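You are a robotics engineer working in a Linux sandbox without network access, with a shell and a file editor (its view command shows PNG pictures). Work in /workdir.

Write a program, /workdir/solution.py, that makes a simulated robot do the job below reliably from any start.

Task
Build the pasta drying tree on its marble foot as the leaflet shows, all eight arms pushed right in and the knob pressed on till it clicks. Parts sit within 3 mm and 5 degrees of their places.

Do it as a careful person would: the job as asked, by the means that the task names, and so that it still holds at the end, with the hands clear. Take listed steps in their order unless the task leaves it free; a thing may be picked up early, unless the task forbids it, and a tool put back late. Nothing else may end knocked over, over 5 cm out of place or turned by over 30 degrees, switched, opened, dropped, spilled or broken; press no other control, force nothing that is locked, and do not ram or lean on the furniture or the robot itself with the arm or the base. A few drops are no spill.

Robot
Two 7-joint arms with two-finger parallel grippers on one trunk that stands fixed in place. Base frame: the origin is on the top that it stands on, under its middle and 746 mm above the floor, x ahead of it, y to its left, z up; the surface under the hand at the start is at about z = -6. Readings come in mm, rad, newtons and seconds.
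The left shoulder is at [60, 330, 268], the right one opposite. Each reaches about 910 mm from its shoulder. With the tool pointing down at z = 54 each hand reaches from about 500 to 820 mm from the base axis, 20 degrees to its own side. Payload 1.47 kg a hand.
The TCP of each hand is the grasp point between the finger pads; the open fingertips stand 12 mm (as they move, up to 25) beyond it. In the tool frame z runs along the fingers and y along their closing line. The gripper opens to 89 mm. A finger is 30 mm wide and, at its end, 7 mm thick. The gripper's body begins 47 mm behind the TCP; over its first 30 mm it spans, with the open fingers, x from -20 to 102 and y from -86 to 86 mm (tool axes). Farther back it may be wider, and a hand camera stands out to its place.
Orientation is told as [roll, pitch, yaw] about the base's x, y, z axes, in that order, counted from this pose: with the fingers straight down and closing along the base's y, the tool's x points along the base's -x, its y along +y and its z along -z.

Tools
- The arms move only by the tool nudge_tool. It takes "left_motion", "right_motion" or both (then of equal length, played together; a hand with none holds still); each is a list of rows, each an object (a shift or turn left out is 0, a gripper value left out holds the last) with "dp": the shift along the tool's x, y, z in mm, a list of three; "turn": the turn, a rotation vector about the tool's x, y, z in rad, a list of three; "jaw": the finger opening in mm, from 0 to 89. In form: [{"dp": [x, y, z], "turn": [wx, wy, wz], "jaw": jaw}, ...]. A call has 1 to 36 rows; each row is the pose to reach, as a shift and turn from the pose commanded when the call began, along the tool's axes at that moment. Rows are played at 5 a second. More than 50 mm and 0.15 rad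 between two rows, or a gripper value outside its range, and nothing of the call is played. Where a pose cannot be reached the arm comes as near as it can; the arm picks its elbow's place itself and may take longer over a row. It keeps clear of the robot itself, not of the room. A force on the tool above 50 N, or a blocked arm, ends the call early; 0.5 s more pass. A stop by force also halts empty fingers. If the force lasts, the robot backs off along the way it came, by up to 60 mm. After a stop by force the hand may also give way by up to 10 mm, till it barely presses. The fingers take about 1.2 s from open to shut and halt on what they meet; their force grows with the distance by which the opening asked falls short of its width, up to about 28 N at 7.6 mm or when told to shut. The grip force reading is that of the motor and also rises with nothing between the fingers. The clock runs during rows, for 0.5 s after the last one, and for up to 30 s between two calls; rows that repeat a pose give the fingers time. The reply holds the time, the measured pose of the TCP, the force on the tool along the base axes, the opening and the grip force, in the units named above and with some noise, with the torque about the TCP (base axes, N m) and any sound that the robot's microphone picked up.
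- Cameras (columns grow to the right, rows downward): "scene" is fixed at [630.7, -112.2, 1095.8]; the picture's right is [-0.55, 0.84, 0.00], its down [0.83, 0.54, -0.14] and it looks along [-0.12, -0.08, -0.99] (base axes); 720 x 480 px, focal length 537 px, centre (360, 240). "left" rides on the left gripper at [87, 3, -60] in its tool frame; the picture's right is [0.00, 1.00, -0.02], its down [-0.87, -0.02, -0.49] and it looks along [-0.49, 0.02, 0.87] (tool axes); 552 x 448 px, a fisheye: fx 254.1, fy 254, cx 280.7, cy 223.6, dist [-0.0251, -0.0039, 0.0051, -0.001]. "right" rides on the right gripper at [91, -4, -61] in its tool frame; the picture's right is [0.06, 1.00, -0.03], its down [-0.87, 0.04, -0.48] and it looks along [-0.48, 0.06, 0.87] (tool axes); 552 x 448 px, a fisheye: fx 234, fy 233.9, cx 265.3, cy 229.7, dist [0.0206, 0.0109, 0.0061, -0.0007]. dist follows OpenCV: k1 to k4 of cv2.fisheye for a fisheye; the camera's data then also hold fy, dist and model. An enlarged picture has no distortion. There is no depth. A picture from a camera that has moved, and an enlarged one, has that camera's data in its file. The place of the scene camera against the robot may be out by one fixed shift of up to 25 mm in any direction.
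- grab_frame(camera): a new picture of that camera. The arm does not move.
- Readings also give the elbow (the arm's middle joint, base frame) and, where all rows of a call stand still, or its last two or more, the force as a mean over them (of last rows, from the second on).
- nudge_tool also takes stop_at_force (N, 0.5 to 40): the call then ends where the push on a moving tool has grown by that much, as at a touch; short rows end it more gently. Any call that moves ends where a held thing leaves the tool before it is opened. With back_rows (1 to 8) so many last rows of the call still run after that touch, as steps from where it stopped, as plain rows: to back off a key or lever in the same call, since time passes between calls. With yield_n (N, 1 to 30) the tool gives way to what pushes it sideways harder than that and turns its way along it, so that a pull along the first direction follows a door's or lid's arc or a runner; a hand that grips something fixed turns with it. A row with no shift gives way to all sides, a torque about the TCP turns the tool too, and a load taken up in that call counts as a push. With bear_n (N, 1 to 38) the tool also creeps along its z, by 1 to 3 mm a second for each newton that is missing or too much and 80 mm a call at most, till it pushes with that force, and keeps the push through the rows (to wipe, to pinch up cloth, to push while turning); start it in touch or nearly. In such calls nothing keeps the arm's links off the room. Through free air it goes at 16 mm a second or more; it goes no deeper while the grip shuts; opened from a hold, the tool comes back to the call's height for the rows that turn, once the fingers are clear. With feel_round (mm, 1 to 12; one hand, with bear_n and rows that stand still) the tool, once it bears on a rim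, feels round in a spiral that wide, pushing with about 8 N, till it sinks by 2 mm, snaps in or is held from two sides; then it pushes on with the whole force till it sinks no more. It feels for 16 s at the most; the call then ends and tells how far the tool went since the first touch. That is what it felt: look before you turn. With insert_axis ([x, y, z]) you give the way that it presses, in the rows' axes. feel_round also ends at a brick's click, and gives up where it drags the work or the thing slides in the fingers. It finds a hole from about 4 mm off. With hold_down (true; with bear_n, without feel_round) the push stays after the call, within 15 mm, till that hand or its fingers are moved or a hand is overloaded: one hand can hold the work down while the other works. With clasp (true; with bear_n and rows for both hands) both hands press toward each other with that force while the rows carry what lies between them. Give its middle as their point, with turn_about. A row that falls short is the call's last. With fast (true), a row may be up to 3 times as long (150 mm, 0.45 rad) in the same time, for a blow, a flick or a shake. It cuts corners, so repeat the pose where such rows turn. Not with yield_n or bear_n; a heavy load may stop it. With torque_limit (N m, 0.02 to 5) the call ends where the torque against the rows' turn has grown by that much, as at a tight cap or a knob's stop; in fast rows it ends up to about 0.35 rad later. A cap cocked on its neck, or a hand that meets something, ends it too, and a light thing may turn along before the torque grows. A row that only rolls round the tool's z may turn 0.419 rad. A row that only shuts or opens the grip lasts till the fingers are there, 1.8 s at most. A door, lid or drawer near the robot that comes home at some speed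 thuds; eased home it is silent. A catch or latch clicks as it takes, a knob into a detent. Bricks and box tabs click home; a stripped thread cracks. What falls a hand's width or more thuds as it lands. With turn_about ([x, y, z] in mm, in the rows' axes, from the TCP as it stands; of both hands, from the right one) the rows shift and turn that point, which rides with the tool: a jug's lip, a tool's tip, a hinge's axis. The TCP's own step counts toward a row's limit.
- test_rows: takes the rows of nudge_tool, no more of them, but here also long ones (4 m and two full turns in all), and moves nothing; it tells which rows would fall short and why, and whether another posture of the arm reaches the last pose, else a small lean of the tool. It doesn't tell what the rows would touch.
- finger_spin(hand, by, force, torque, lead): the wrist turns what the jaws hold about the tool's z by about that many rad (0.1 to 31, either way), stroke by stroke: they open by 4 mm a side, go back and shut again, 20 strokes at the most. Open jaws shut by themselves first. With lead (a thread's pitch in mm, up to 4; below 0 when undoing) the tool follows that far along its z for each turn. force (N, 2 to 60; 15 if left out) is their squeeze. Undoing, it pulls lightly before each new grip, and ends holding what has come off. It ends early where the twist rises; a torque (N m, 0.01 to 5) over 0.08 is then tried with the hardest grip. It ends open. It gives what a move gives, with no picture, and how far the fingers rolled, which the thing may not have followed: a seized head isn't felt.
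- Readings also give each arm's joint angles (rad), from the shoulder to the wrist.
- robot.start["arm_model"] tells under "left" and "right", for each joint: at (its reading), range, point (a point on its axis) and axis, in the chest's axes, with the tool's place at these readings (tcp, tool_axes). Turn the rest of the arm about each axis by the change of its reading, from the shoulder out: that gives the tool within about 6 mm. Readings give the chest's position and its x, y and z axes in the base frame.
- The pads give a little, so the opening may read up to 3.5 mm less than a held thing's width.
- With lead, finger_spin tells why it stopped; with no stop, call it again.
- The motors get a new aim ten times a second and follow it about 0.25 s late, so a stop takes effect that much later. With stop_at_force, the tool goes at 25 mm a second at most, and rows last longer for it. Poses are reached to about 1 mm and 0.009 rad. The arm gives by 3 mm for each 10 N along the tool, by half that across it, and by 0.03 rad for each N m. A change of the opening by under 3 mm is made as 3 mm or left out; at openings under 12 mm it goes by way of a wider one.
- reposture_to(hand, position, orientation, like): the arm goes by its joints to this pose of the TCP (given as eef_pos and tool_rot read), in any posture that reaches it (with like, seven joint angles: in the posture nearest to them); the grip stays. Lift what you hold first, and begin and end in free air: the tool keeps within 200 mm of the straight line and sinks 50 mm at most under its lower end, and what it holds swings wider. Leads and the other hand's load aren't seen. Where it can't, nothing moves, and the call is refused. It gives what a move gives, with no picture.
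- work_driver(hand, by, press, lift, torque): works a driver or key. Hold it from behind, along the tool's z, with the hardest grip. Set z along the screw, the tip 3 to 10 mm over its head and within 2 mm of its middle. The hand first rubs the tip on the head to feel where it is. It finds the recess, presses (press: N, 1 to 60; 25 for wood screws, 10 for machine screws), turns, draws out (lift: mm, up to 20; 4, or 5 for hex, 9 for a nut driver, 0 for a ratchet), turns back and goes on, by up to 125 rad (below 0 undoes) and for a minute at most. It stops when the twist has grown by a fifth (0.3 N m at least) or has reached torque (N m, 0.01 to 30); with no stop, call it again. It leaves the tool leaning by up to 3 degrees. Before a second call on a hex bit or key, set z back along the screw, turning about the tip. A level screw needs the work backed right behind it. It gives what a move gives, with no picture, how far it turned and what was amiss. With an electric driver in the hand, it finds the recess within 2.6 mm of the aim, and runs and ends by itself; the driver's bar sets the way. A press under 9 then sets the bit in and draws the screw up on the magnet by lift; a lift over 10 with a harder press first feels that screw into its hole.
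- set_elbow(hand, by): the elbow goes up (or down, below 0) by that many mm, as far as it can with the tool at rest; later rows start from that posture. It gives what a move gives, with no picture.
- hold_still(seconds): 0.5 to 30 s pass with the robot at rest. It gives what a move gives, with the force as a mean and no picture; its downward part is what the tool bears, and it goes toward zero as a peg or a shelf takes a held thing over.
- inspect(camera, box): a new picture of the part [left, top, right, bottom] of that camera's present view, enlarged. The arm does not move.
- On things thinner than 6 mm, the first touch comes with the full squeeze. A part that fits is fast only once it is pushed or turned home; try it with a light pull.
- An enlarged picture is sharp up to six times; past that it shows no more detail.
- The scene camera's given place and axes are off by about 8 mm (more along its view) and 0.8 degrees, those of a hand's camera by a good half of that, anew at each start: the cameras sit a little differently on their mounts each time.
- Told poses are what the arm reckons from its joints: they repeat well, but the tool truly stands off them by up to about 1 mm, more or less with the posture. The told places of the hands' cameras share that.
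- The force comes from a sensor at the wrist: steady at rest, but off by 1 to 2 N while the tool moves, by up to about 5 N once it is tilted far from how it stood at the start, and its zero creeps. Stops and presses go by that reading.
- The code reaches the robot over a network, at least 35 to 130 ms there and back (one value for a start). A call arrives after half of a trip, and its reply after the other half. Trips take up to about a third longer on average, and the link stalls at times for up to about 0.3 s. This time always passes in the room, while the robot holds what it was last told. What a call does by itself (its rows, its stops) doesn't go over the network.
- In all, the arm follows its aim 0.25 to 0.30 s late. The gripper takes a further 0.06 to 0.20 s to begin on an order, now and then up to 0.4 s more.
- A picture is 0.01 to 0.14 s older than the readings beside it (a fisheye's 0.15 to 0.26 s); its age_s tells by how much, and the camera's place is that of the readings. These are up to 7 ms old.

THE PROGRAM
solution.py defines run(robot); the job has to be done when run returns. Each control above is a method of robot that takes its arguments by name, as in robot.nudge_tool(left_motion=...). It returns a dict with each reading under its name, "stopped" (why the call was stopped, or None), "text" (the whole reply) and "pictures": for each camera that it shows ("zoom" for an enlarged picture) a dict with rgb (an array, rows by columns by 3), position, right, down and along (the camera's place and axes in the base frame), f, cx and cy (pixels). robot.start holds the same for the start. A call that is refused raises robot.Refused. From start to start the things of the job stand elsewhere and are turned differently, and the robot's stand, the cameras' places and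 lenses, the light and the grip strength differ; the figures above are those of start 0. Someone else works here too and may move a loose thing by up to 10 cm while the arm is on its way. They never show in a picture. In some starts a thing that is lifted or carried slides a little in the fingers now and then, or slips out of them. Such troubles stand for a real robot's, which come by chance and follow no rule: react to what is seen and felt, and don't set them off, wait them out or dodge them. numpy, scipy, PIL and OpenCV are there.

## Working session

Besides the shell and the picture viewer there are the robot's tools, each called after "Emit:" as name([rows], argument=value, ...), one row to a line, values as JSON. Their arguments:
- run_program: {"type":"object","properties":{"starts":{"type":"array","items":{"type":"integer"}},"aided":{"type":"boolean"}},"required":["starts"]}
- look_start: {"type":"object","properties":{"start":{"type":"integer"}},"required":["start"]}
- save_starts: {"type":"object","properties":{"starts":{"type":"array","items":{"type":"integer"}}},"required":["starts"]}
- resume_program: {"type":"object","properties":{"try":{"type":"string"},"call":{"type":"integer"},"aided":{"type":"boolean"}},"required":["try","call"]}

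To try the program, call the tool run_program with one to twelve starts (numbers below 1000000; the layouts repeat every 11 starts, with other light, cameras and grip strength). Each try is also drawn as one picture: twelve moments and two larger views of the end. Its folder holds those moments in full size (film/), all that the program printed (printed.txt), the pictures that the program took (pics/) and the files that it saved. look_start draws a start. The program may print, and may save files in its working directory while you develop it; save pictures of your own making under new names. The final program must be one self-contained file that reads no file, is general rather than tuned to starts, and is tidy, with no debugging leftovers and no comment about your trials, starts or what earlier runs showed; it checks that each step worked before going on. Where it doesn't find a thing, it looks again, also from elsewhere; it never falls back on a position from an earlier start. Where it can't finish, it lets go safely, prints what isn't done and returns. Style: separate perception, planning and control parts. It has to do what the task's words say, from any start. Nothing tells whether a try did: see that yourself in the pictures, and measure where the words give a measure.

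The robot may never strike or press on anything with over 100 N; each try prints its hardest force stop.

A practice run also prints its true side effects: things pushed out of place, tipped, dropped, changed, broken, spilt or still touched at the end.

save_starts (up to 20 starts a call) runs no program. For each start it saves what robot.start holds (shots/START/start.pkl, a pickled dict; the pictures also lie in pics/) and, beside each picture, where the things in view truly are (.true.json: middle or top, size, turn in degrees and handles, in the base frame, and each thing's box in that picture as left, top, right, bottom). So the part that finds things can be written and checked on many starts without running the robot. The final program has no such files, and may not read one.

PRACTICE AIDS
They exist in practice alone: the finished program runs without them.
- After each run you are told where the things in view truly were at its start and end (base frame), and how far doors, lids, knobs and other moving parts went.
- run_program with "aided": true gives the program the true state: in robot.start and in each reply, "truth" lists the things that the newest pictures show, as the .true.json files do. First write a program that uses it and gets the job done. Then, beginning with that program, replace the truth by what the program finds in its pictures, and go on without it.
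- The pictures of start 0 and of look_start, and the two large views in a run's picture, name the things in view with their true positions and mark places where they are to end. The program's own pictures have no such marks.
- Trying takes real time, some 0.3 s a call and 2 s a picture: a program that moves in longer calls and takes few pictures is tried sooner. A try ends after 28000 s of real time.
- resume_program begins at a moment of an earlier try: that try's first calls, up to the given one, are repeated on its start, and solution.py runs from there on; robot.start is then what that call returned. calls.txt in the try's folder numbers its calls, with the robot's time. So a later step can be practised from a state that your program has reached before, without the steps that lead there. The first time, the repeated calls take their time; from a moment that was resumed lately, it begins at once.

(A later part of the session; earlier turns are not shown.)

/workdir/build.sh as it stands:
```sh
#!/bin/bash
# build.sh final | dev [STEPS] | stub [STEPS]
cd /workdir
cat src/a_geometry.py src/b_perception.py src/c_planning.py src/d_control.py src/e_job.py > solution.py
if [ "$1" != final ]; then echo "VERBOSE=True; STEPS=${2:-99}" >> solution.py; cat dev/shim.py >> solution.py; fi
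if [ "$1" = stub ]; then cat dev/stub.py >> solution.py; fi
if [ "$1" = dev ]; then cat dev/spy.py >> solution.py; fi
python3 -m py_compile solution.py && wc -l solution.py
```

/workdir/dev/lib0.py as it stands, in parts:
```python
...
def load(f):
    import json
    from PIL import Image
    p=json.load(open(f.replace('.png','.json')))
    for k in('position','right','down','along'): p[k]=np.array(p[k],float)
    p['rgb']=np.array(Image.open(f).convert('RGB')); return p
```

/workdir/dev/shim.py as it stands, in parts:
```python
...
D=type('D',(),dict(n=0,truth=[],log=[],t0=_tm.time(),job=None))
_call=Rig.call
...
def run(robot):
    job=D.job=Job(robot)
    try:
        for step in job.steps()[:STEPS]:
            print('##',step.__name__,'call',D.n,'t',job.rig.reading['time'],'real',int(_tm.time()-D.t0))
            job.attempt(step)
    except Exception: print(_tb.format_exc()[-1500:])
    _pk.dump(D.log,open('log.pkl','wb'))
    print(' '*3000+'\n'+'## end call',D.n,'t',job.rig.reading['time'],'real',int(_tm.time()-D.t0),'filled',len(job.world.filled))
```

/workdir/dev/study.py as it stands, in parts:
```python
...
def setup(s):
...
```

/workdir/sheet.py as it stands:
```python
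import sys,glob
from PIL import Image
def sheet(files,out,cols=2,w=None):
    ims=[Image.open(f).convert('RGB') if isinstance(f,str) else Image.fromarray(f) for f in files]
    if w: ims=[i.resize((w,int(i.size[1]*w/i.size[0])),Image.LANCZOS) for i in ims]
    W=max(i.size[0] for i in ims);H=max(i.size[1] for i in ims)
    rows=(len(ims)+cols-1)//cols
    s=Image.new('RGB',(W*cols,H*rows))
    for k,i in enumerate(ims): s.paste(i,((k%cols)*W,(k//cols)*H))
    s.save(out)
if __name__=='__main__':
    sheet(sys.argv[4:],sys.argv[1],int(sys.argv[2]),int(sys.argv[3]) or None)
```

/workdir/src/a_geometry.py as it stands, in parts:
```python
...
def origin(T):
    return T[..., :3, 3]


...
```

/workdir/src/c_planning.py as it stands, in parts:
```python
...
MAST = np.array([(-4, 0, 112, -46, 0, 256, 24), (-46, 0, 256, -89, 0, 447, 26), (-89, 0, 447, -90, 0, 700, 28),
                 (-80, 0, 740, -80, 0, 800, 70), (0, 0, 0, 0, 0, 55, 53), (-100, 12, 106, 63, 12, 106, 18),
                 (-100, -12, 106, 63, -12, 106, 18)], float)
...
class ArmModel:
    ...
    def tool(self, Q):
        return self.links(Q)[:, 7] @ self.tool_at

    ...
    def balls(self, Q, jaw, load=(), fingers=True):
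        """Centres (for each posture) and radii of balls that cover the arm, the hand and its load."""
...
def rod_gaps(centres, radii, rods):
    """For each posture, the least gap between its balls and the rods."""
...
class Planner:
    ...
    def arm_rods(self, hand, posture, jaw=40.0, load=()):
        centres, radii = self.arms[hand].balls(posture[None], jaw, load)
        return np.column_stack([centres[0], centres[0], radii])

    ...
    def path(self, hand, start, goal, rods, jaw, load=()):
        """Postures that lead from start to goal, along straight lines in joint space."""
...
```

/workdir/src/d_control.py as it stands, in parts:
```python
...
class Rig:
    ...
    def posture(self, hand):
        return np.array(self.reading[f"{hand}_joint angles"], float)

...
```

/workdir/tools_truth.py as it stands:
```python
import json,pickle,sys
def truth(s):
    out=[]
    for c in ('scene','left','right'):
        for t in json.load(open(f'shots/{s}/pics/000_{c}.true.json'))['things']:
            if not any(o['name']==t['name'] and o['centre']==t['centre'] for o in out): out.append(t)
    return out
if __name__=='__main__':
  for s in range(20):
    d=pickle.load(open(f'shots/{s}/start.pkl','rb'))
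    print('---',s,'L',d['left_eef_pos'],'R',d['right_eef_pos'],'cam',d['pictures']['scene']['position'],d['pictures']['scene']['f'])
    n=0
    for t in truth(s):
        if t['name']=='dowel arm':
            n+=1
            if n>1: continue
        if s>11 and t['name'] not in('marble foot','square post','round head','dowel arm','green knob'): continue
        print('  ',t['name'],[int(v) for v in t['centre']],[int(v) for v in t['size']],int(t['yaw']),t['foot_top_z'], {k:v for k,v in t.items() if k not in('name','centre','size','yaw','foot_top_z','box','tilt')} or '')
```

```bash
cd /workdir && cat > rep.sh <<'E'
#!/bin/bash
# rep.sh RUN... : short report
for r in "$@"; do echo "=== $r"; grep -v '^ *$' $r/printed.txt | grep -v "^   \. \|^  fit \|^    press\|^  File\|^    [a-z~^]*[ (.~^]" | cut -c1-170 | sed 's/ real .*//' | awk '/^## /{printf "%s(%s) ", $2,$4; next}{print "\n   " $0}'; echo; done
E
chmod +x rep.sh; ./rep.sh runs/024*
```

```text
=== runs/024_start11
get_ready(0) find_parts(6) measure_foot(10) set_post(47) set_head(73) free_knob(97) fit_arm(117) fit_arm(161) 
   NOT HOME

   fit_arm: the right hand was held up (None)
fit_arm(323) 
   fit_arm: the fingers met something above the dowel

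   fit_arm: the fingers met something above the dowel

   fit_arm: the fingers met something above the dowel

   fit_arm: the fingers met something above the dowel

   fit_arm: the fingers met something above the dowel

   Traceback (most recent call last):

   <run_path>.Setback: the fingers met something above the dowel
end(392) 
=== runs/024_start12
get_ready(0) find_parts(6) measure_foot(11) set_post(50) set_head(72) free_knob(99) fit_arm(120) 
   NOT HOME
fit_arm(208) 
   fit_arm: the dowel is not where it was

   fit_arm: the fingers shut to 0.0 mm, which is not the dowel

   fit_arm: the dowel won't go into its hole

   fit_arm: the dowel won't go into its hole

   NOT HOME
fit_arm(450) 
   fit_arm: the right arm has no free way

   fit_arm: the right arm has no free way

   fit_arm: the right arm has no free way

   fit_arm: the right arm has no free way

   fit_arm: the right arm has no free way

   Traceback (most recent call last):

   <run_path>.Setback: the right arm has no free way
end(456) 
=== runs/024_start14
get_ready(0) find_parts(6) measure_foot(12) 
   measure_foot: reposture_to was refused: it found no way there; nothing moved

   measure_foot: reposture_to was refused: it found no way there; nothing moved

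   measure_foot: reposture_to was refused: it found no way there; nothing moved

   measure_foot: reposture_to was refused: it found no way there; nothing moved

   measure_foot: reposture_to was refused: it found no way there; nothing moved

   s/robot_link.py", line 68, in call

   Refused: it found no way there; nothing moved

   The above exception was the direct cause of the following exception:

   Traceback (most recent call last):

       r=_call(self,control,**a)

   <run_path>.Setback: reposture_to was refused: it found no way there; nothing moved
end(131) 
=== runs/024_start15
get_ready(0) find_parts(7) measure_foot(12) 
   measure_foot: reposture_to was refused: it found no way there; nothing moved

   measure_foot: reposture_to was refused: it found no way there; nothing moved

   measure_foot: reposture_to was refused: it found no way there; nothing moved

   measure_foot: reposture_to was refused: it found no way there; nothing moved

   measure_foot: reposture_to was refused: it found no way there; nothing moved

   s/robot_link.py", line 68, in call

   Refused: it found no way there; nothing moved

   The above exception was the direct cause of the following exception:

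   Traceback (most recent call last):

       r=_call(self,control,**a)

   <run_path>.Setback: reposture_to was refused: it found no way there; nothing moved
end(136) 
```

```bash
cd /workdir && grep -v '^ *$' runs/024_start11/printed.txt | awk '/call 161/{f=1} f' | cut -c1-150 | grep -v "press_dowel\|push_end" | head -60; for s in 14 15; do grep -v '^ *$' runs/024_start$s/printed.txt | grep -m1 -B5 refused | cut -c1-170; done
```

```text
## fit_arm call 161 t 245.7 real 315
   . 162 park rep l 247.7 [460.2 205.9 325.4] F [ 0.2 -0.2  0.1] M [0.03, 0.04, 0.01] o 0.0 dq 0.00 
   . 163 park rep l 249.7 [360.  379.6 345.2] F [ 0.3 -0.3  0. ] M [0.04, 0.05, 0.01] o 0.0 dq 0.01 
   . 164 take rep r 252.1 [317.5 -32.1 244.9] F [ 0.1 -0.2  0.1] M [0.04, 0.03, -0.02] o 49.7 dq 0.07 
   . 165 take rep r 253.4 [302.3  53.6 110.2] F [ 0.3 -0.2  0. ] M [0.03, 0.05, -0.02] o 49.7 dq 0.03 
   . 166 take nud r 255.7 [303.2  53.8 110.2] F [ 0.3 -0.1 -0. ] M [-0.01, 0.03, -0.01] o 55.7  
   . 167 locate nud r 257.3 [348.3  22.5 110.1] F [ 0.2 -0.2 -0.1] M [-0.01, 0.02, -0.01] o 55.7  
   . 169 locate nud r 259.0 [303.1  54.1 110. ] F [-0.1  0.1 -0. ] M [0.01, 0.02, -0.02] o 55.7  
  fit dowel lying [0. 0. 0.] []
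   . 171 take nud r 260.7 [291.1  37.1  53.5] F [ 0.2  0.1 -0.1] M [-0.01, 0.03, -0.01] o 20.5  
   . 172 take nud r 263.5 [291.2  37.3  29.4] F [-0.1 -0.  -0.1] M [0.02, -0.01, -0.01] o 20.5  
   . 173 take nud r 265.1 [291.2  37.3  29.4] F [-0.1 -0.1  0. ] M [0.03, -0.02, -0.01] o 10.3  
   . 174 take nud r 267.6 [303.   54.4 110.2] F [0.  0.  0.1] M [0.02, 0.04, -0.03] o 10.3  
   . 175 fit_arm rep r 269.2 [204.2  18.2 214.2] F [ 0.2  0.2 -0.2] M [-0.03, 0.03, -0.02] o 10.3 dq 0.00 
   . 176 fit_arm rep r 270.8 [151.2 -62.  225.1] F [ 0.2  0.1 -0.1] M [-0.01, 0.03, -0.02] o 10.3 dq 0.01 
   . 177 fit_arm nud r 272.0 [151.2 -62.2 226.1] F [ 0.   0.1 -0. ] M [0.0, 0.01, -0.02] o 10.3  
   . 178 hold_head rep l 274.3 [445.4 107.7 297. ] F [ 0.3 -0.4  0.6] M [0.04, 0.05, 0.01] o 0.0 dq 0.04 
   . 179 hold_head rep l 276.6 [ 295.3 -194.9  285.3] F [ 0.3 -0.4  0. ] M [0.05, 0.06, 0.01] o 0.0 dq 0.04 
   . 180 hold_head nud l 279.4 [ 294.7 -195.7  285.2] F [ 0.2 -0.3  0. ] M [0.05, 0.04, 0.02] o 49.2  
  fit head standing [1. 0. 0.] [([296.0, -196.0, 190.0], 137.0, 0)]
   . 182 hold_head nud l 280.9 [ 296.1 -195.9  258.4] F [ 0.3 -0.4 -0.2] M [0.05, 0.04, 0.01] o 49.2  
   . 183 hold_head nud l 283.9 [ 296.1 -196.2  230.2] F [ 0.1 -0.3  0. ] M [0.03, 0.01, 0.01] o 49.2  
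   . 184 hold_head nud l 285.7 [ 296.1 -196.2  230.3] F [-0.  -0.3  0.1] M [0.05, 0.0, 0.01] o 28.3  
  fit head standing [0. 0. 0.] [([296.0, -196.0, 190.0], 137.0, 0)]
   . 186 enter_dowel nud r 287.0 [154.9 -64.  225. ] F [-0.   0.1 -0.1] M [-0.01, -0.01, -0.02] o 10.3  
   . 188 enter_dowel nud r 288.5 [177.4 -85.5 221.6] F [ 0.5  0.  -0.2] M [-0.02, 0.07, -0.04] o 10.3  
   . 190 aim_load nud r 289.8 [185.  -92.6 221.2] F [ 0.2  0.  -0.1] M [0.0, 0.01, -0.02] o 10.3  
   . 191 aim_load nud r 291.0 [184.5 -91.5 221.1] F [ 0.2  0.1 -0.2] M [0.0, 0.05, -0.02] o 10.3  
   . 192 enter_dowel nud r 293.0 [190.6 -96.6 220.2] F [-2.1  2.6  0.1] M [0.05, 0.11, 0.0] o 10.3  
   . 193 enter_dowel nud r 295.8 [192.4 -98.2 221.4] F [-5.8  6.9  1.1] M [0.12, 0.13, 0.04] o 10.3  
   . 194 let_go nud r 297.4 [ 194.2 -100.6  219.2] F [-0.8  1.2  0.3] M [-0.01, 0.03, -0.02] o 25.5  ['heard: thud']
   . 195 let_go nud r 299.4 [144.3 -54.6 211.7] F [ 0.1  0.  -0.1] M [0.01, 0.04, -0.02] o 25.5  
    press [ 0.1 -0.2] [ 0.   0.1 -0.1] 0.1
    press [ 0.2 -9.7] [-0.1 -0.  -0.3] -0.5
    press [ -0.  -18.1] [ 0.1  0.1 -0. ] -0.5
    press [  0.2 -26.6] [ 0.1  0.2 -0.2] -0.5
    press [  0.2 -34.4] [ 0.1  0.2 -0.4] -0.5
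    press [  0.1 -43.8] [ 0.2  0.3 -0.2] -0.6
    press [  0.  -49.5] [ 0.1  0.1 -0. ] -0.6
    press [  0.1 -49.4] [ 0.1  0.1 -0.2] -0.4
    press [  0.1 -51. ] [ 0.2  0.2 -0.2] -0.4
    press [ -0.  -50.3] [ 0.3  0.4 -0.1] -0.4
    press [-0.1  0.7] [ 0.   0.1 -0.5] 0.3
    press [-0.  -8.4] [-0.   0.  -0.3] -0.0
    press [  0.1 -17.6] [-0.   0.1 -0.5] -0.1
    press [ -0.1 -25.9] [-0.1 -0.  -0.4] -0.1
    press [  0.1 -35.2] [-0.1 -0.  -0.4] -0.1
    press [ -0.1 -44.4] [-0.   0.  -0.3] -0.0
    press [ -0.1 -53.2] [ 0.1  0.1 -0.3] -0.0
    press [  0.  -53.2] [-0.   0.  -0.4] -0.1
    press [ -0.  -51.7] [-0.1 -0.  -0.3] -0.1
    press [-0.2  0.4] [-0.1  0.  -0.5] 0.0
    press [-0.2 -7.7] [ 0.   0.1 -0.2] 0.1
    press [ -0.1 -17.2] [ 0.   0.  -0.1] 0.1
    press [ -0.1 -25.8] [-0.1 -0.1 -0.2] 0.1
    press [ -0.2 -34.5] [-0. -0.  0.] 0.1
    press [ -0.  -43.3] [-0.1  0.  -0.4] 0.1
    press [ -0.1 -52.3] [-0.   0.  -0.5] 0.1
    press [ -0.  -52.3] [-0.  -0.  -0.3] 0.1
    press [ -0.1 -52.3] [-0.1 -0.1 -0.3] 0.0
   . 29 measure_foot nud l 40.7 [215.9  36.9 118. ] F [-0.4 -0.8  0.7] M [0.03, -0.09, -0.05] o 89.0  
   . 31 park rep l 42.7 [361.9 179.3 235.6] F [-0.5 -0.5  0.2] M [0.06, -0.08, -0.02] o 89.0 dq 0.02 
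   . 32 park rep l 44.6 [360.1 380.6 345.3] F [ 0.1 -0.3 -0.1] M [0.05, 0.0, 0.01] o 89.0 dq 0.01 
   . 33 measure_foot rep r 46.8 [ 403.8 -202.6  292.8] F [-0.1 -0.4 -0.4] M [0.06, 0.0, -0.01] o 89.0 dq 0.01 
   . 34 measure_foot rep r 48.3 [325.5  -6.8 214. ] F [-0.4 -0.3 -0.1] M [0.05, -0.07, 0.02] o 89.0 dq 0.27 
measure_foot: reposture_to was refused: it found no way there; nothing moved
   . 30 measure_foot nud l 40.0 [227.6  88.6 129.4] F [ 0.6 -0.2  0.1] M [0.03, 0.07, 0.0] o 88.9  
   . 32 park rep l 42.0 [351.6 205.1 236. ] F [ 0.4  0.1 -0.1] M [-0.03, 0.07, 0.01] o 88.9 dq 0.02 
   . 33 park rep l 44.0 [359.2 379.9 344.8] F [ 0.1 -0.1 -0.3] M [0.01, 0.02, 0.01] o 88.9 dq 0.01 
   . 34 measure_foot rep r 45.4 [ 400.3 -221.3  309.4] F [ 0.  -0.2  0.2] M [0.04, 0.0, -0.01] o 88.9 dq 0.01 
   . 35 measure_foot rep r 47.5 [347.8 -44.3 256.6] F [0.2 0.1 0.6] M [0.0, 0.01, -0.02] o 88.9 dq 0.06 
measure_foot: reposture_to was refused: it found no way there; nothing moved
```

```bash
cd /workdir && grep -v '^ *$' runs/024_start12/printed.txt | awk '/call 120/{f=1} f' | cut -c1-150 | grep -v "push_end" | head -32
```

```text
## fit_arm call 120 t 182.3 real 209
   . 121 take rep r 184.9 [443.5  -7.5 154.6] F [-0.4  0.  -0.8] M [0.0, -0.04, 0.0] o 49.6 dq 0.02 
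   . 122 take rep r 186.2 [263.6  57.  107. ] F [-0.6 -0.4 -1. ] M [0.03, -0.04, 0.0] o 49.6 dq 0.01 
   . 123 take nud r 188.3 [263.8  57.9 107.2] F [-0.4 -0.5 -0.9] M [0.07, -0.06, -0.02] o 55.6  
   . 124 locate nud r 189.9 [307.7  24.5 106.9] F [-0.6 -0.5 -0.9] M [0.02, -0.08, 0.0] o 55.6  
   . 126 locate nud r 191.6 [263.7  57.9 106.7] F [-0.7 -0.2 -0.8] M [0.0, -0.05, -0.01] o 55.6  
  fit dowel lying [0. 0. 0.] []
   . 128 take nud r 193.3 [251.2  40.6  50.6] F [-0.4 -0.4 -1.1] M [0.04, -0.06, -0.01] o 20.4  
   . 129 take nud r 196.1 [251.2  41.1  26.6] F [-0.3 -0.3 -0.9] M [0.03, -0.02, 0.0] o 20.4  
   . 130 take nud r 197.7 [251.1  41.1  26.7] F [-0.3 -0.2 -0.8] M [0.01, -0.03, -0.02] o 10.4  
   . 131 take nud r 200.1 [263.7  57.1 107.1] F [-0.7 -0.4 -1.3] M [0.03, -0.15, -0.01] o 10.4  
   . 132 fit_arm rep r 201.7 [284.9 -40.  271.9] F [-0.4  0.4 -1.7] M [-0.08, -0.05, 0.0] o 10.4 dq 0.00 
   . 133 fit_arm rep r 203.1 [ 334.  -143.6  265.1] F [-0.3  0.4 -1. ] M [-0.1, -0.03, -0.01] o 10.4 dq 0.00 
   . 134 fit_arm rep r 204.7 [ 359.1 -273.3  222.8] F [-0.2  0.7 -0.7] M [-0.11, 0.02, -0.02] o 10.8 dq 0.03 
   . 135 fit_arm nud r 205.9 [ 359.  -273.2  222.4] F [-0.2  0.6 -0.7] M [-0.1, 0.02, -0.02] o 10.8  
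   . 136 hold_head rep l 208.1 [453.5 177.4 337.9] F [-0.2 -0.4 -0.2] M [0.08, -0.04, 0.0] o 88.8 dq 0.02 
   . 137 hold_head rep l 209.4 [392.9 -92.3 282.9] F [ 0.  -0.7  0. ] M [0.1, -0.01, 0.0] o 88.8 dq 0.02 
   . 138 hold_head nud l 212.1 [393.3 -92.  283. ] F [-0.4 -0.3  0.1] M [0.06, -0.06, -0.01] o 50.0  
  fit head standing [ 2. -6.  0.] [([396.0, -98.0, 188.0], -101.0, 0)]
   . 140 hold_head nud l 213.6 [395.9 -98.2 256.5] F [-0.3 -0.2  0. ] M [0.06, -0.04, 0.0] o 50.0  
   . 141 hold_head nud l 216.6 [395.6 -98.1 228.4] F [-0.3 -0.2  0.1] M [0.06, -0.06, 0.0] o 50.0  
   . 142 hold_head nud l 218.6 [395.6 -98.2 228.5] F [-0.3 -0.2  0.3] M [0.06, -0.06, 0.0] o 28.8  
  fit head standing [0. 0. 0.] [([396.0, -98.0, 188.0], -101.0, 0)]
   . 144 enter_dowel nud r 219.8 [ 361.4 -275.9  222.3] F [-0.2  0.2 -0.5] M [-0.06, 0.0, -0.03] o 10.8  
   . 146 enter_dowel nud r 221.4 [ 367.4 -245.2  219.1] F [-0.3  0.6 -0.9] M [-0.07, -0.03, -0.03] o 10.8  
   . 148 aim_load nud r 222.7 [ 369.  -235.5  218.1] F [-0.3  0.4 -0.7] M [-0.05, -0.02, -0.03] o 10.8  
   . 149 aim_load nud r 223.9 [ 369.2 -236.3  217.9] F [-0.4  0.2 -0.8] M [-0.03, -0.03, -0.04] o 10.8  
   . 150 enter_dowel nud r 225.9 [ 371.1 -227.3  217.4] F [-0.5 -0.  -0. ] M [0.04, -0.05, -0.02] o 10.8  
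   . 151 enter_dowel nud r 228.7 [ 371.9 -223.3  216.8] F [-0.2  0.6 -0.1] M [0.02, -0.02, -0.02] o 10.8  
   . 152 let_go nud r 230.3 [ 371.8 -223.3  216.8] F [-0.4  0.3 -0.1] M [-0.03, -0.09, -0.03] o 25.6  ['heard: thud, thud, thud']
   . 153 let_go nud r 232.3 [ 356.2 -301.5  209.7] F [-0.3 -0.4 -0.4] M [0.06, -0.06, -0.01] o 25.6  
   . 154 press_dowel nud r 234.1 [ 356.2 -301.5  209.6] F [-0.3 -0.3 -0.3] M [0.06, -0.06, -0.01] o 0.0  
```

```bash
cd /workdir && ls runs/024_start12/pics | grep png | tr '\n' ' ' | cut -c1-700; cd runs/024_start12/pics; python3 /workdir/sheet.py /workdir/pics/s.png 4 400 125_zoom.png 127_zoom.png 139_zoom.png 145_zoom.png ../../024_start11/pics/181_zoom.png ../../024_start11/pics/185_zoom.png ../../024_start11/pics/187_zoom.png ../../024_start11/pics/189_zoom.png; sed -n '33,37p' ../../024_start14/calls.txt | cut -c1-400
```

```text
000_left.png 000_right.png 000_scene.png 014_right.png 023_zoom.png 026_zoom.png 030_zoom.png 035_zoom.png 039_zoom.png 047_zoom.png 050_zoom.png 054_zoom.png 058_zoom.png 061_zoom.png 068_zoom.png 070_zoom.png 080_zoom.png 081_zoom.png 095_zoom.png 097_zoom.png 107_zoom.png 108_zoom.png 113_zoom.png 121_zoom.png 127_zoom.png 129_zoom.png 140_zoom.png 151_zoom.png 153_zoom.png 167_zoom.png 172_zoom.png 174_zoom.png 176_zoom.png 252_zoom.png 255_zoom.png 259_right.png 265_zoom.png 267_zoom.png 277_zoom.png 279_zoom.png 292_zoom.png 297_zoom.png 299_zoom.png 301_zoom.png 349_zoom.png 353_zoom.png 355_zoom.png 357_zoom.png 405_zoom.png 409_zoom.png 411_zoom.png 413_zoom.png 
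33 46.8 s reposture_to
34 48.3 s reposture_to
35 51.4 s nudge_tool
36 53.5 s reposture_to
37 55.6 s reposture_toTraceback (most recent call last):
  File "/workdir/sheet.py", line 12, in <module>
    sheet(sys.argv[4:],sys.argv[1],int(sys.argv[2]),int(sys.argv[3]) or None)
    ~~~~~^^^^^^^^^^^^^^^^^^^^^^^^^^^^^^^^^^^^^^^^^^^^^^^^^^^^^^^^^^^^^^^^^^^^
  File "/workdir/sheet.py", line 4, in sheet
    ims=[Image.open(f).convert('RGB') if isinstance(f,str) else Image.fromarray(f) for f in files]
         ~~~~~~~~~~^^^
    fp = builtins.open(filename, "rb")
FileNotFoundError: [Errno 2] No such file or directory: '125_zoom.png'
```

View /workdir/pics/s.png

```text
The path /workdir/pics/s.png does not exist. Please provide a valid path.
```

```bash
cd /workdir && python3 - <<'E'
p='dev/shim.py'; s=open(p).read()
s=s.replace("""    D.n+=1
    r=_call(self,control,**a)
""","""    try: r=_call(self,control,**a)
    except Setback:
        print('   . REFUSED',control,{k:np.round(v,2).tolist() for k,v in a.items() if k in('position','orientation','like')},self.posture(a['hand']).tolist() if 'hand' in a else ''); raise
    D.n+=1
""")
open(p,'w').write(s)
E
cat > dev/logs.py <<'E'
import pickle,glob,os,json,sys,numpy as np
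from PIL import Image
def picmap(run):
    ns=[int(l.split()[0]) for l in open(run+'/calls.txt') if 'inspect' in l or 'grab_frame' in l]
    fs=sorted([f for f in glob.glob(run+'/pics/*.png') if not os.path.basename(f).startswith('000')],key=lambda f:int(os.path.basename(f).split('_')[0]))
    return dict(zip(ns,fs))
def picture(f):
    p=json.load(open(f[:-4]+'.json')); p['rgb']=np.array(Image.open(f).convert('RGB')); p['file']=f; return p
def entries(run):
    m=picmap(run)
    for e in pickle.load(open(run+'/log.pkl','rb')):
        vs=[e['view']] if 'view' in e else sum(e['views'].values(),[]) if isinstance(e['views'],dict) else e['views']
        for v in vs: v['file']=m.get(v['n'])
        e['run']=run
        yield e
if __name__=='__main__':
    sys.path.insert(0,'/workdir'); from sheet import sheet
    fs=[]
    for a in sys.argv[3:]:
        if a.isdigit(): fs.append(m[int(a)])
        else: m=picmap('/workdir/runs/'+a)
    sheet(fs,'/workdir/pics/s.png',int(sys.argv[1]),int(sys.argv[2]))
E
python3 dev/logs.py 4 400 024_start12 125 127 139 145 024_start11 181 185 187 189
```

```text
(no output)
```

View /workdir/pics/s.png

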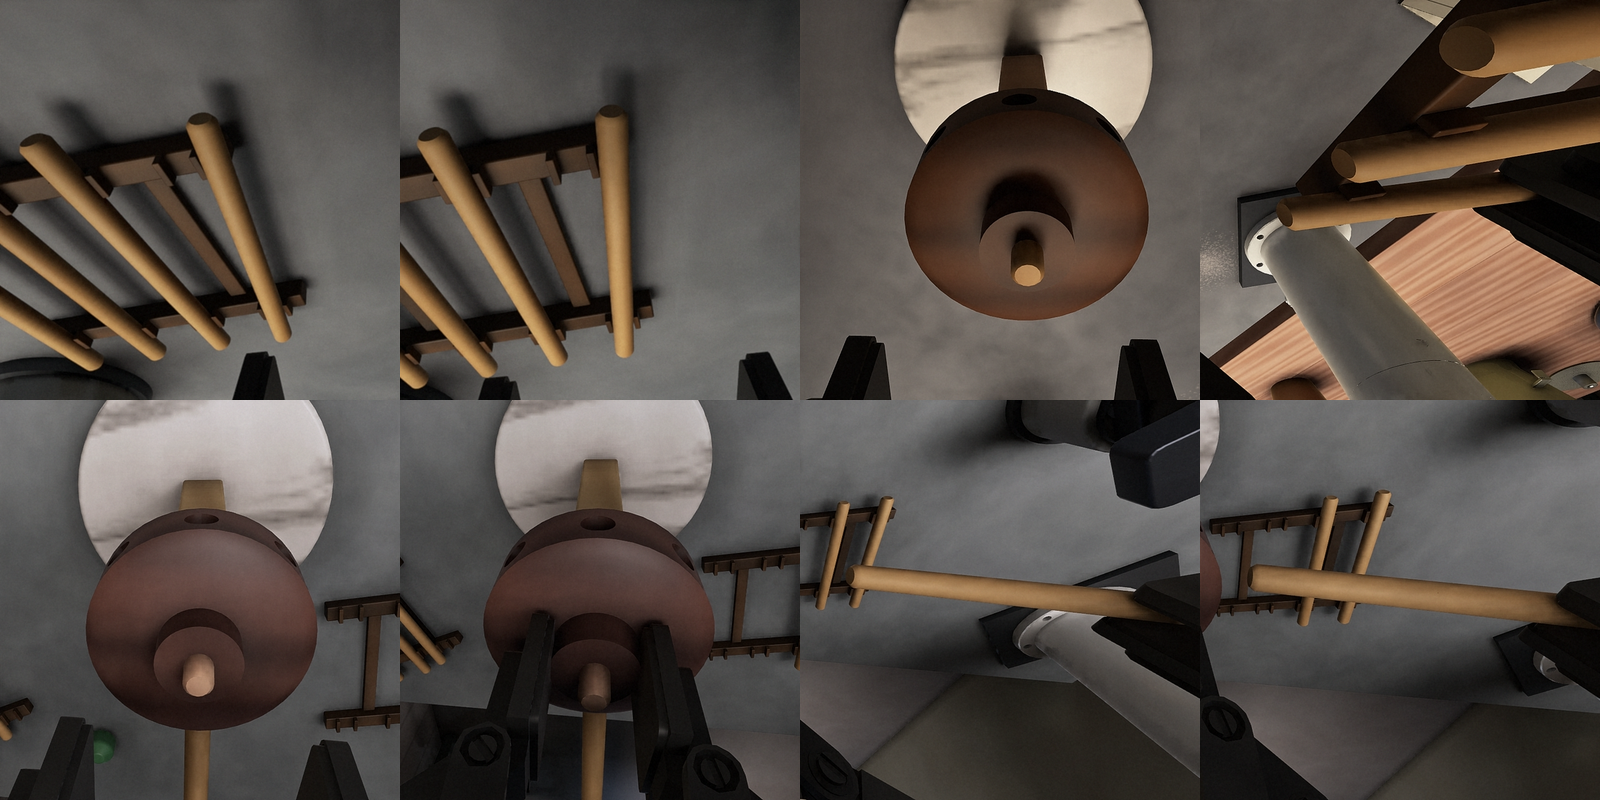

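```bash
cd /workdir && sed -i 's/job.attempt(step)$/job.attempt(step,TRIES)/' dev/shim.py && sed -i 's/STEPS=${2:-99}"/STEPS=${2:-99}; TRIES=${3:-5}"/' build.sh && sed -i "s/print(' '\*3000+/print(' '*2000+/" dev/shim.py && ./build.sh stub 3 1; cat dev/study.py | head -60
```

```text
1468 solution.py
import pickle,time,sys
exec(open('src/a_geometry.py').read()); exec(open('src/c_planning.py').read())
from tools_truth import truth
np.set_printoptions(precision=2,suppress=True,linewidth=200)
def told(st,h):
    T=np.eye(4); T[:3,:3]=Rotation.from_euler('xyz',st[h+'_tool_rot']).as_matrix()@np.diag([-1.,1,-1]); T[:3,3]=st[h+'_eef_pos']; return T
def cam(st,h):
    p=st['pictures'][h]; C=np.eye(4); C[:3]=np.column_stack([p['right'],p['down'],p['along'],p['position']]); return inverse(told(st,h))@C
def setup(s):
    st=pickle.load(open(f'shots/{s}/start.pkl','rb')); T=truth(s)
    if s+11<20:
        for t in truth(s+11):
            if not any(o['name']==t['name'] and np.hypot(*(np.array(o['centre'])-t['centre'])[:2])<15 for o in T): T.append(t)
    w=World(); f=[t for t in T if t['name']=='marble foot'][0]; w.scale=f['size'][0]/170; w.table=f['foot_top_z'][0]
    for t in T:
        c=np.array(t['centre']); y=t['yaw']*DEG; n=t['name']
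        if n=='marble foot': w.foot=pose([*c[:2],w.table+26*w.scale],UP*y); w.outline+=[(c+80*heading(a))[:2] for a in range(6)]
        if n=='square post': w.loose['post'].append(pose_along([*c[:2],w.table+13*w.scale],heading(y+np.pi/2*POSTOFF))); 
        if n=='dowel arm': w.loose['dowel'].append(pose_along([*c[:2],w.table+17*w.scale],heading(y+np.pi/2*DOWOFF)))
        if n=='round head': w.loose['head'].append(pose([*c[:2],w.table],UP*y)); w.outline.append(c[:2])
        if n=='green knob': w.loose['knob'].append(pose([*c[:2],w.table])); w.outline.append(c[:2])
    for p in w.loose['post']+w.loose['dowel']: w.outline+=[w.on_axis(p,z)[:2] for z in(-80,80)]
    arms={h:ArmModel(st,h,cam(st,h)) for h in OTHER}
    return st,w,Planner(w,arms)
def why(pl,hand,poses,jaw,without=None,swings=SWINGS,rods=None):
    arm=pl.arms[hand]; res=[]
    for sw in swings:
        worst=(99,'')
        for k,T in enumerate(poses):
            Q,ok=arm.follow(T[None],Q) if k else arm.solve(T[None],sw)
            if not ok[0]: worst=(-999,f'ik{k}'); break
            c,r=arm.balls(Q,jaw,(),False)
            own=(np.linalg.norm(c[0,WRIST_BALL:,None]-c[0,None,:UPPER_ARM_BALLS],axis=-1)-r[WRIST_BALL:,None]-r[:UPPER_ARM_BALLS]).min()
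            t=[(own,'own'),(130*arm.freedom(Q)[0],'free%s'%Q[0].round(1))]
            for b in range(COLUMN_BALLS,len(r)):
                cb,rb=c[:,b:b+1],r[b:b+1]
                t+=[(rod_gaps(cb,rb,pl.obstacles(without))[0],f'obst b{b}'),(rod_gaps(cb,rb,pl.arm_rods(OTHER[hand],pl.rest[OTHER[hand]]) if rods is None else rods)[0],f'arm b{b}'),(2*pl.room_gaps(cb,rb)[0]-10,f'room b{b}'),(10+15*(cb[0,0,2]-rb[0]-pl.world.table-CLUTTER),f'table b{b}')]
            m=min(t); worst=min(worst,(int(m[0]),m[1]+f'@{k} sw{sw}'))
        res.append(worst)
    return max(res)
POSTOFF=1;DOWOFF=0
if __name__=='__main__':
    st,w,pl=setup(0)
    for h in OTHER:
        q=np.array([st[h+'_joint angles']]); print(pl.arms[h].tool(q)[0]-told(st,h), pl.rest[h], pl.arms[h].solve(told(st,h)[None],0.))
    exec(open('dev/lib0.py').read().split('def project')[1].join(['def project','']))
    p=st['pictures']['scene']
    for k in('post','dowel'):
        print(k,project(p,[w.on_axis(w.loose[k][0],z) for z in(-80,80)]))
```

Emit:
run_program(starts=[14], aided=true)

```text
start 14: the program ran to its end; ended at 49 s after 35 calls; force stops 0; side effects: none; picture: runs/025_start14/film.png
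truly, at the start (base frame, mm): marble foot middle [165.0, 62.0, 4.0], turned 83.0 degrees; square post middle [379.0, 41.0, 4.0], turned -169.0 degrees; round head middle [48.0, -147.0, 31.0], turned 154.0 degrees; dowel arm middle [274.0, -226.0, 9.0], turned -165.0 degrees; dowel arm middle [258.0, -185.0, 9.0], turned -165.0 degrees; dowel arm middle [247.0, -143.0, 9.0], turned -165.0 degrees; dowel arm middle [235.0, -101.0, 9.0], turned -165.0 degrees; dowel arm middle [295.0, 334.0, 9.0], turned -148.0 degrees; dowel arm middle [273.0, 372.0, 9.0], turned -148.0 degrees; dowel arm middle [250.0, 409.0, 9.0], turned -148.0 degrees; dowel arm middle [227.0, 446.0, 9.0], turned -148.0 degrees; green knob middle [-41.0, 201.0, 6.0], turned 27.0 degrees; dowel rest middle [252.0, -164.0, 0.0], turned 105.0 degrees; dowel rest middle [261.0, 390.0, 0.0], turned 122.0 degrees
truly, at the end (base frame, mm): marble foot middle [165.0, 62.0, 4.0], turned 83.0 degrees; square post middle [379.0, 41.0, 4.0], turned -169.0 degrees; round head middle [48.0, -147.0, 31.0], turned 154.0 degrees; dowel arm middle [274.0, -226.0, 9.0], turned -165.0 degrees; dowel arm middle [258.0, -185.0, 9.0], turned -165.0 degrees; dowel arm middle [247.0, -143.0, 9.0], turned -165.0 degrees; dowel arm middle [235.0, -101.0, 9.0], turned -165.0 degrees; dowel arm middle [295.0, 334.0, 9.0], turned -148.0 degrees; dowel arm middle [273.0, 372.0, 9.0], turned -148.0 degrees; dowel arm middle [250.0, 409.0, 9.0], turned -148.0 degrees; dowel arm middle [227.0, 446.0, 9.0], turned -148.0 degrees; dowel rest middle [252.0, -164.0, 0.0], turned 105.0 degrees; dowel rest middle [261.0, 390.0, 0.0], turned 122.0 degrees
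                  orientation=angles.tolist(), like=posture.tolist())["stopped"]
                        ^^^^^^^^^^^^^^^^^^^^^^^^^^^^^^^^^^^^^^^^^^^^^^^^^^^
  File "solution.py", line 1412, in call
    try: r=_call(self,control,**a)
           ~~~~~^^^^^^^^^^^^^^^^^^
  File "solution.py", line 790, in call
    raise Setback(f"{control} was refused: {refusal}") from refusal
<run_path>.Setback: reposture_to was refused: it found no way there; nothing moved

                                                                                                                                                                                                                                                                                                                                                                                                                                                                                                                                                                                                                                                                                                                                                                                                                                                                                                                                                                                                                                                                                                                                                                                                                                                                                                                                                                                                                                                                                                                                                                                                                                                                                                                                                                                                                                                                                                                                                                                                                    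                                                            
## end call 34 t 49.2 real 47 filled 0
```

```bash
cd /workdir && grep -B3 REFUSED runs/025_start14/printed.txt | cut -c1-330; cat runs/02[234]*/printed.txt | grep -o "dq [0-9.]*" | awk '{print $2}' | sort -n | awk '{a[NR]=$1}END{print NR,a[int(NR*.5)],a[int(NR*.9)],a[int(NR*.97)],a[NR]}'
```

```text
   . 32 park rep l 45.5 [360.4 379.7 345. ] F [-0.5 -0.4  0.2] M [0.06, -0.08, 0.01] o 89.0 dq 0.01 
   . 33 measure_foot rep r 47.6 [ 403.7 -203.3  291.2] F [-0.1  0.1  0.1] M [-0.01, -0.01, 0.0] o 89.0 dq 0.02 
   . 34 measure_foot rep r 49.2 [326.4  -7.6 213.9] F [ 0.1 -0.2  0. ] M [0.03, 0.0, -0.01] o 89.0 dq 0.13 
   . REFUSED reposture_to {'position': [132.91, 114.88, 115.18], 'orientation': [-0.39, -0.08, 0.03], 'like': [1.47, 0.36, 0.0, 1.88, -0.13, 1.28, -1.63]} [0.799, 0.042, 0.131, 2.004, -0.094, 1.347, -1.133]
455 0.01 0.07 0.12 0.40
```

```bash
cd /workdir && cat > /tmp/t.py <<'E'
import sys; sys.path.insert(0,'.')
exec(open('dev/study.py').read().split("if __name__")[0])
st,w,pl=setup(14); a=pl.arms['right']
Q=np.linspace([0.799, 0.042, 0.131, 2.004, -0.094, 1.347, -1.133],[1.47, 0.36, 0.0, 1.88, -0.13, 1.28, -1.63],6)
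c,r=a.balls(Q,89)
for i in range(6):
    g=np.array([[rod_gaps(c[i:i+1,b:b+1],r[b:b+1],MAST[m:m+1])[0] for m in range(len(MAST))] for b in range(len(r))])
    print(origin(a.tool(Q[i:i+1]))[0],g.min(0),g.argmin(0),rod_gaps(c[i:i+1],r,pl.arm_rods('left',pl.rest['left'])))
E
python3 /tmp/t.py; grep -h "dq 0\.[1-9]" runs/02[234]*/printed.txt | cut -c1-140 | awk '$NF>0.14' | head -20
```

```text
[326.23  -7.72 213.78] [196.61 194.61 234.64 252.   222.31 214.88 211.6 ] [ 5  5  6 15  0 40 40] [218.1]
[295.11  25.64 195.8 ] [204.1  202.07 218.95 239.33 222.31 182.33 181.36] [ 5  5 18 15  0 40 40] [180.25]
[259.57  55.15 176.93] [199.07 188.98 190.22 225.55 193.55 149.21 151.05] [27 18 18 15 40 40 40] [147.79]
[220.22  80.16 157.28] [160.36 155.31 159.46 211.62 160.73 116.15 121.52] [27 18 18 15 40 40 40] [118.96]
[177.75 100.14 136.96] [125.18 120.52 128.82 198.74 127.65  84.34  94.33] [27 18 18 15 40 40 40] [105.05]
[132.95 114.68 116.09] [ 96.23  86.39  96.7  188.38  95.03  56.5   72.41] [27 18 17 15 40 40 40] [54.86]
   . 111 put_down rep l 164.6 [163.3 -88.8  90.2] F [ 0.1 -0.2  0.4] M [0.02, 0.02, -0.01] o 27.2 dq 0.17 
   . 111 put_down rep l 163.8 [163.9 -88.9  90.2] F [-0.2  0.1  0.2] M [-0.01, -0.03, -0.01] o 27.2 dq 0.17 
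   . 302 fit_arm rep r 463.8 [ 503.7 -289.6  240.3] F [ 0.  -0.8  0. ] M [0.11, -0.01, -0.01] o 11.2 dq 0.15 
   . 29 park rep l 41.6 [457.4  45.3 264.6] F [ 0.1 -0.3  0. ] M [0.03, 0.02, 0.0] o 88.8 dq 0.15 
   . 74 park rep l 111.1 [426.5  52.9 295.6] F [ 0.1 -0.3 -1. ] M [-0.04, 0.07, 0.01] o 54.7 dq 0.18 
   . 327 turn_tree rep l 508.6 [ 278.9 -125.7  252. ] F [ 0.1 -0.3 -0.4] M [0.04, 0.01, 0.01] o 0.0 dq 0.10 ['stops so far: 2']
   . 45 measure_foot rep r 64.7 [355.  -52.6 126. ] F [ 0.  -0.8  0.6] M [0.14, 0.03, 0.01] o 88.8 dq 0.40 
   . 225 take rep r 343.9 [ 435.1 -288.1  115.2] F [-0.4  0.6  0.3] M [-0.09, -0.08, -0.02] o 88.8 dq 0.10 ['stops so far: 4']
   . 34 measure_foot rep r 48.3 [325.5  -6.8 214. ] F [-0.4 -0.3 -0.1] M [0.05, -0.07, 0.02] o 89.0 dq 0.27 
   . 58 measure_foot rep r 81.2 [326.8  -7.8 214.6] F [-0.4  0.   0. ] M [0.0, -0.06, 0.01] o 89.0 dq 0.27 
   . 82 measure_foot rep r 111.8 [326.5  -7.2 214.3] F [-0.2 -0.2  0.1] M [0.04, -0.04, -0.01] o 89.0 dq 0.28 
   . 106 measure_foot rep r 144.0 [326.   -7.3 214.3] F [ 0.2 -0.3  0. ] M [0.04, 0.02, -0.01] o 89.0 dq 0.16 
   . 130 measure_foot rep r 174.5 [326.   -5.2 212.8] F [-0.2 -0.3 -0.2] M [0.04, -0.04, 0.0] o 89.0 dq 0.28 
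```

```bash
cd /workdir && grep -v '^ *$' runs/024_start11/printed.txt | grep -m2 -B5 "met something" | cut -c1-330; grep -v '^ *$' runs/024_start11/printed.txt | grep -m1 -B4 "held up" | cut -c1-330;  grep -h "push_end" runs/024_start11/printed.txt | grep -m2 "\['" | cut -c1-400
```

```text
   . 340 locate nud r 532.7 [ 526.2 -271.9  110.1] F [ 0.4  0.  -0. ] M [-0.01, 0.01, -0.01] o 55.7  ['stops so far: 2']
  fit dowel lying [0. 0. 0.] []
   . 342 take nud r 534.4 [ 532.8 -252.2   54. ] F [ 0.6  0.1 -0.2] M [-0.02, 0.03, 0.0] o 20.7  ['stops so far: 2']
   . 343 take nud r 536.9 [ 533.8 -253.4   33. ] F [-2.2 -0.7  6.1] M [-0.05, 0.02, -0.01] o 20.5  ['stops so far: 2', "stopped in row 10 (right hand): the force on the tool changed by as much as was asked; the commanded pose now lies on the row's line, as far along as "]
   . 344 ease nud r 538.1 [ 533.9 -253.6   36.1] F [ 0.4  0.3 -0. ] M [-0.04, 0.05, 0.0] o 20.7  ['stops so far: 2']
fit_arm: the fingers met something above the dowel
--
   . 352 locate nud r 548.7 [ 525.6 -272.2  109.8] F [ 0.6  0.1 -0.2] M [-0.04, 0.04, 0.0] o 55.7  ['stops so far: 2']
  fit dowel lying [1. 0. 0.] []
   . 354 take nud r 550.5 [ 533.6 -252.9   53.5] F [ 0.5  0.1 -0.3] M [-0.01, 0.03, 0.0] o 20.7  ['stops so far: 2']
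   . 355 take nud r 553.1 [ 534.5 -252.5   33.2] F [-2.  -0.3  6.2] M [-0.01, 0.03, 0.0] o 20.7  ['stops so far: 2', "stopped in row 11 (right hand): the force on the tool changed by as much as was asked; the commanded pose now lies on the row's line, as far along as "]
   . 356 ease nud r 554.3 [ 534.3 -252.6   36.2] F [ 0.3  0.2 -0.1] M [-0.02, 0.03, -0.01] o 20.7  ['stops so far: 2']
fit_arm: the fingers met something above the dowel
   . 257 press_dowel nud l 393.7 [ 296.1 -195.5  230.4] F [ 0.2  0.  -0. ] M [0.03, 0.08, 0.02] o 28.3  ['stops so far: 2']
   . 257 press_dowel nud r 393.7 [ 75.3  11.3 226.2] F [-0.1  0.2  0. ] M [0.01, 0.08, -0.01] o 0.0  ['stops so far: 2']
NOT HOME
   . 258 press_dowel nud r 395.1 [ 76.3  10.  276.1] F [ 0.3 -0.2  0.2] M [0.0, 0.05, 0.0] o 0.0  ['stops so far: 2']
fit_arm: the right hand was held up (None)
   . 203 push_end nud l 314.1 [ 294.2 -194.9  230.4] F [ 0.6 -0.5 -0.2] M [0.04, 0.06, 0.01] o 28.3  ['right hand out of reach, approached as far as the arm can: row 3 (row 3: the arm would meet the other arm; short by 3.0 mm and 0.0 rad)']
   . 203 push_end nud r 314.1 [ 196.2 -102.   203.1] F [ 0.2  0.  -0.1] M [0.01, 0.06, -0.01] o 0.0  ['right hand out of reach, approached as far as the arm can: row 3 (row 3: the arm would meet the other arm; short by 3.0 mm and 0.0 rad)']
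```

```bash
cd /workdir && python3 - <<'E'
import sys; sys.path.insert(0,'dev')
from logs import *
for e in entries('runs/023_start6'):
    vs=[e['view']] if 'view' in e else sum(e['views'].values(),[]) if isinstance(e['views'],dict) else e['views']
    if vs[0]['n']<150 or vs[0]['n']>500: print(e['f'],e.get('kind'),e.get('how'),[v['n'] for v in vs],end='; ')
E
python3 dev/logs.py 6 310 023_start6 $(python3 - <<'E'
import sys; sys.path.insert(0,'/workdir/dev')
from logs import *
m=sorted(picmap('/workdir/runs/023_start6')); print(*(m[:7]+m[11:24]+m[-10:]))
E
)
```

```text
scan None None [12]; calibrate None None [19, 22, 25, 29, 33, 39, 43, 46, 49, 53]; fit post lying [57, 59]; fit socket level [67]; fit post held [68]; fit head lying [78, 80]; fit post standing [89]; fit head held [90]; fit head standing [97]; fit knob lying [104, 106]; fit knob held [113]; fit dowel lying [124, 126]; fit head standing [135]; fit head standing [139]; fit dowel held [141, 143]; fit dowel lying [507, 509]; fit head standing [519]; fit head standing [523]; fit dowel held [525, 527]; fit knob lying [561, 563]; fit head standing [571]; fit knob held [572]; 
```

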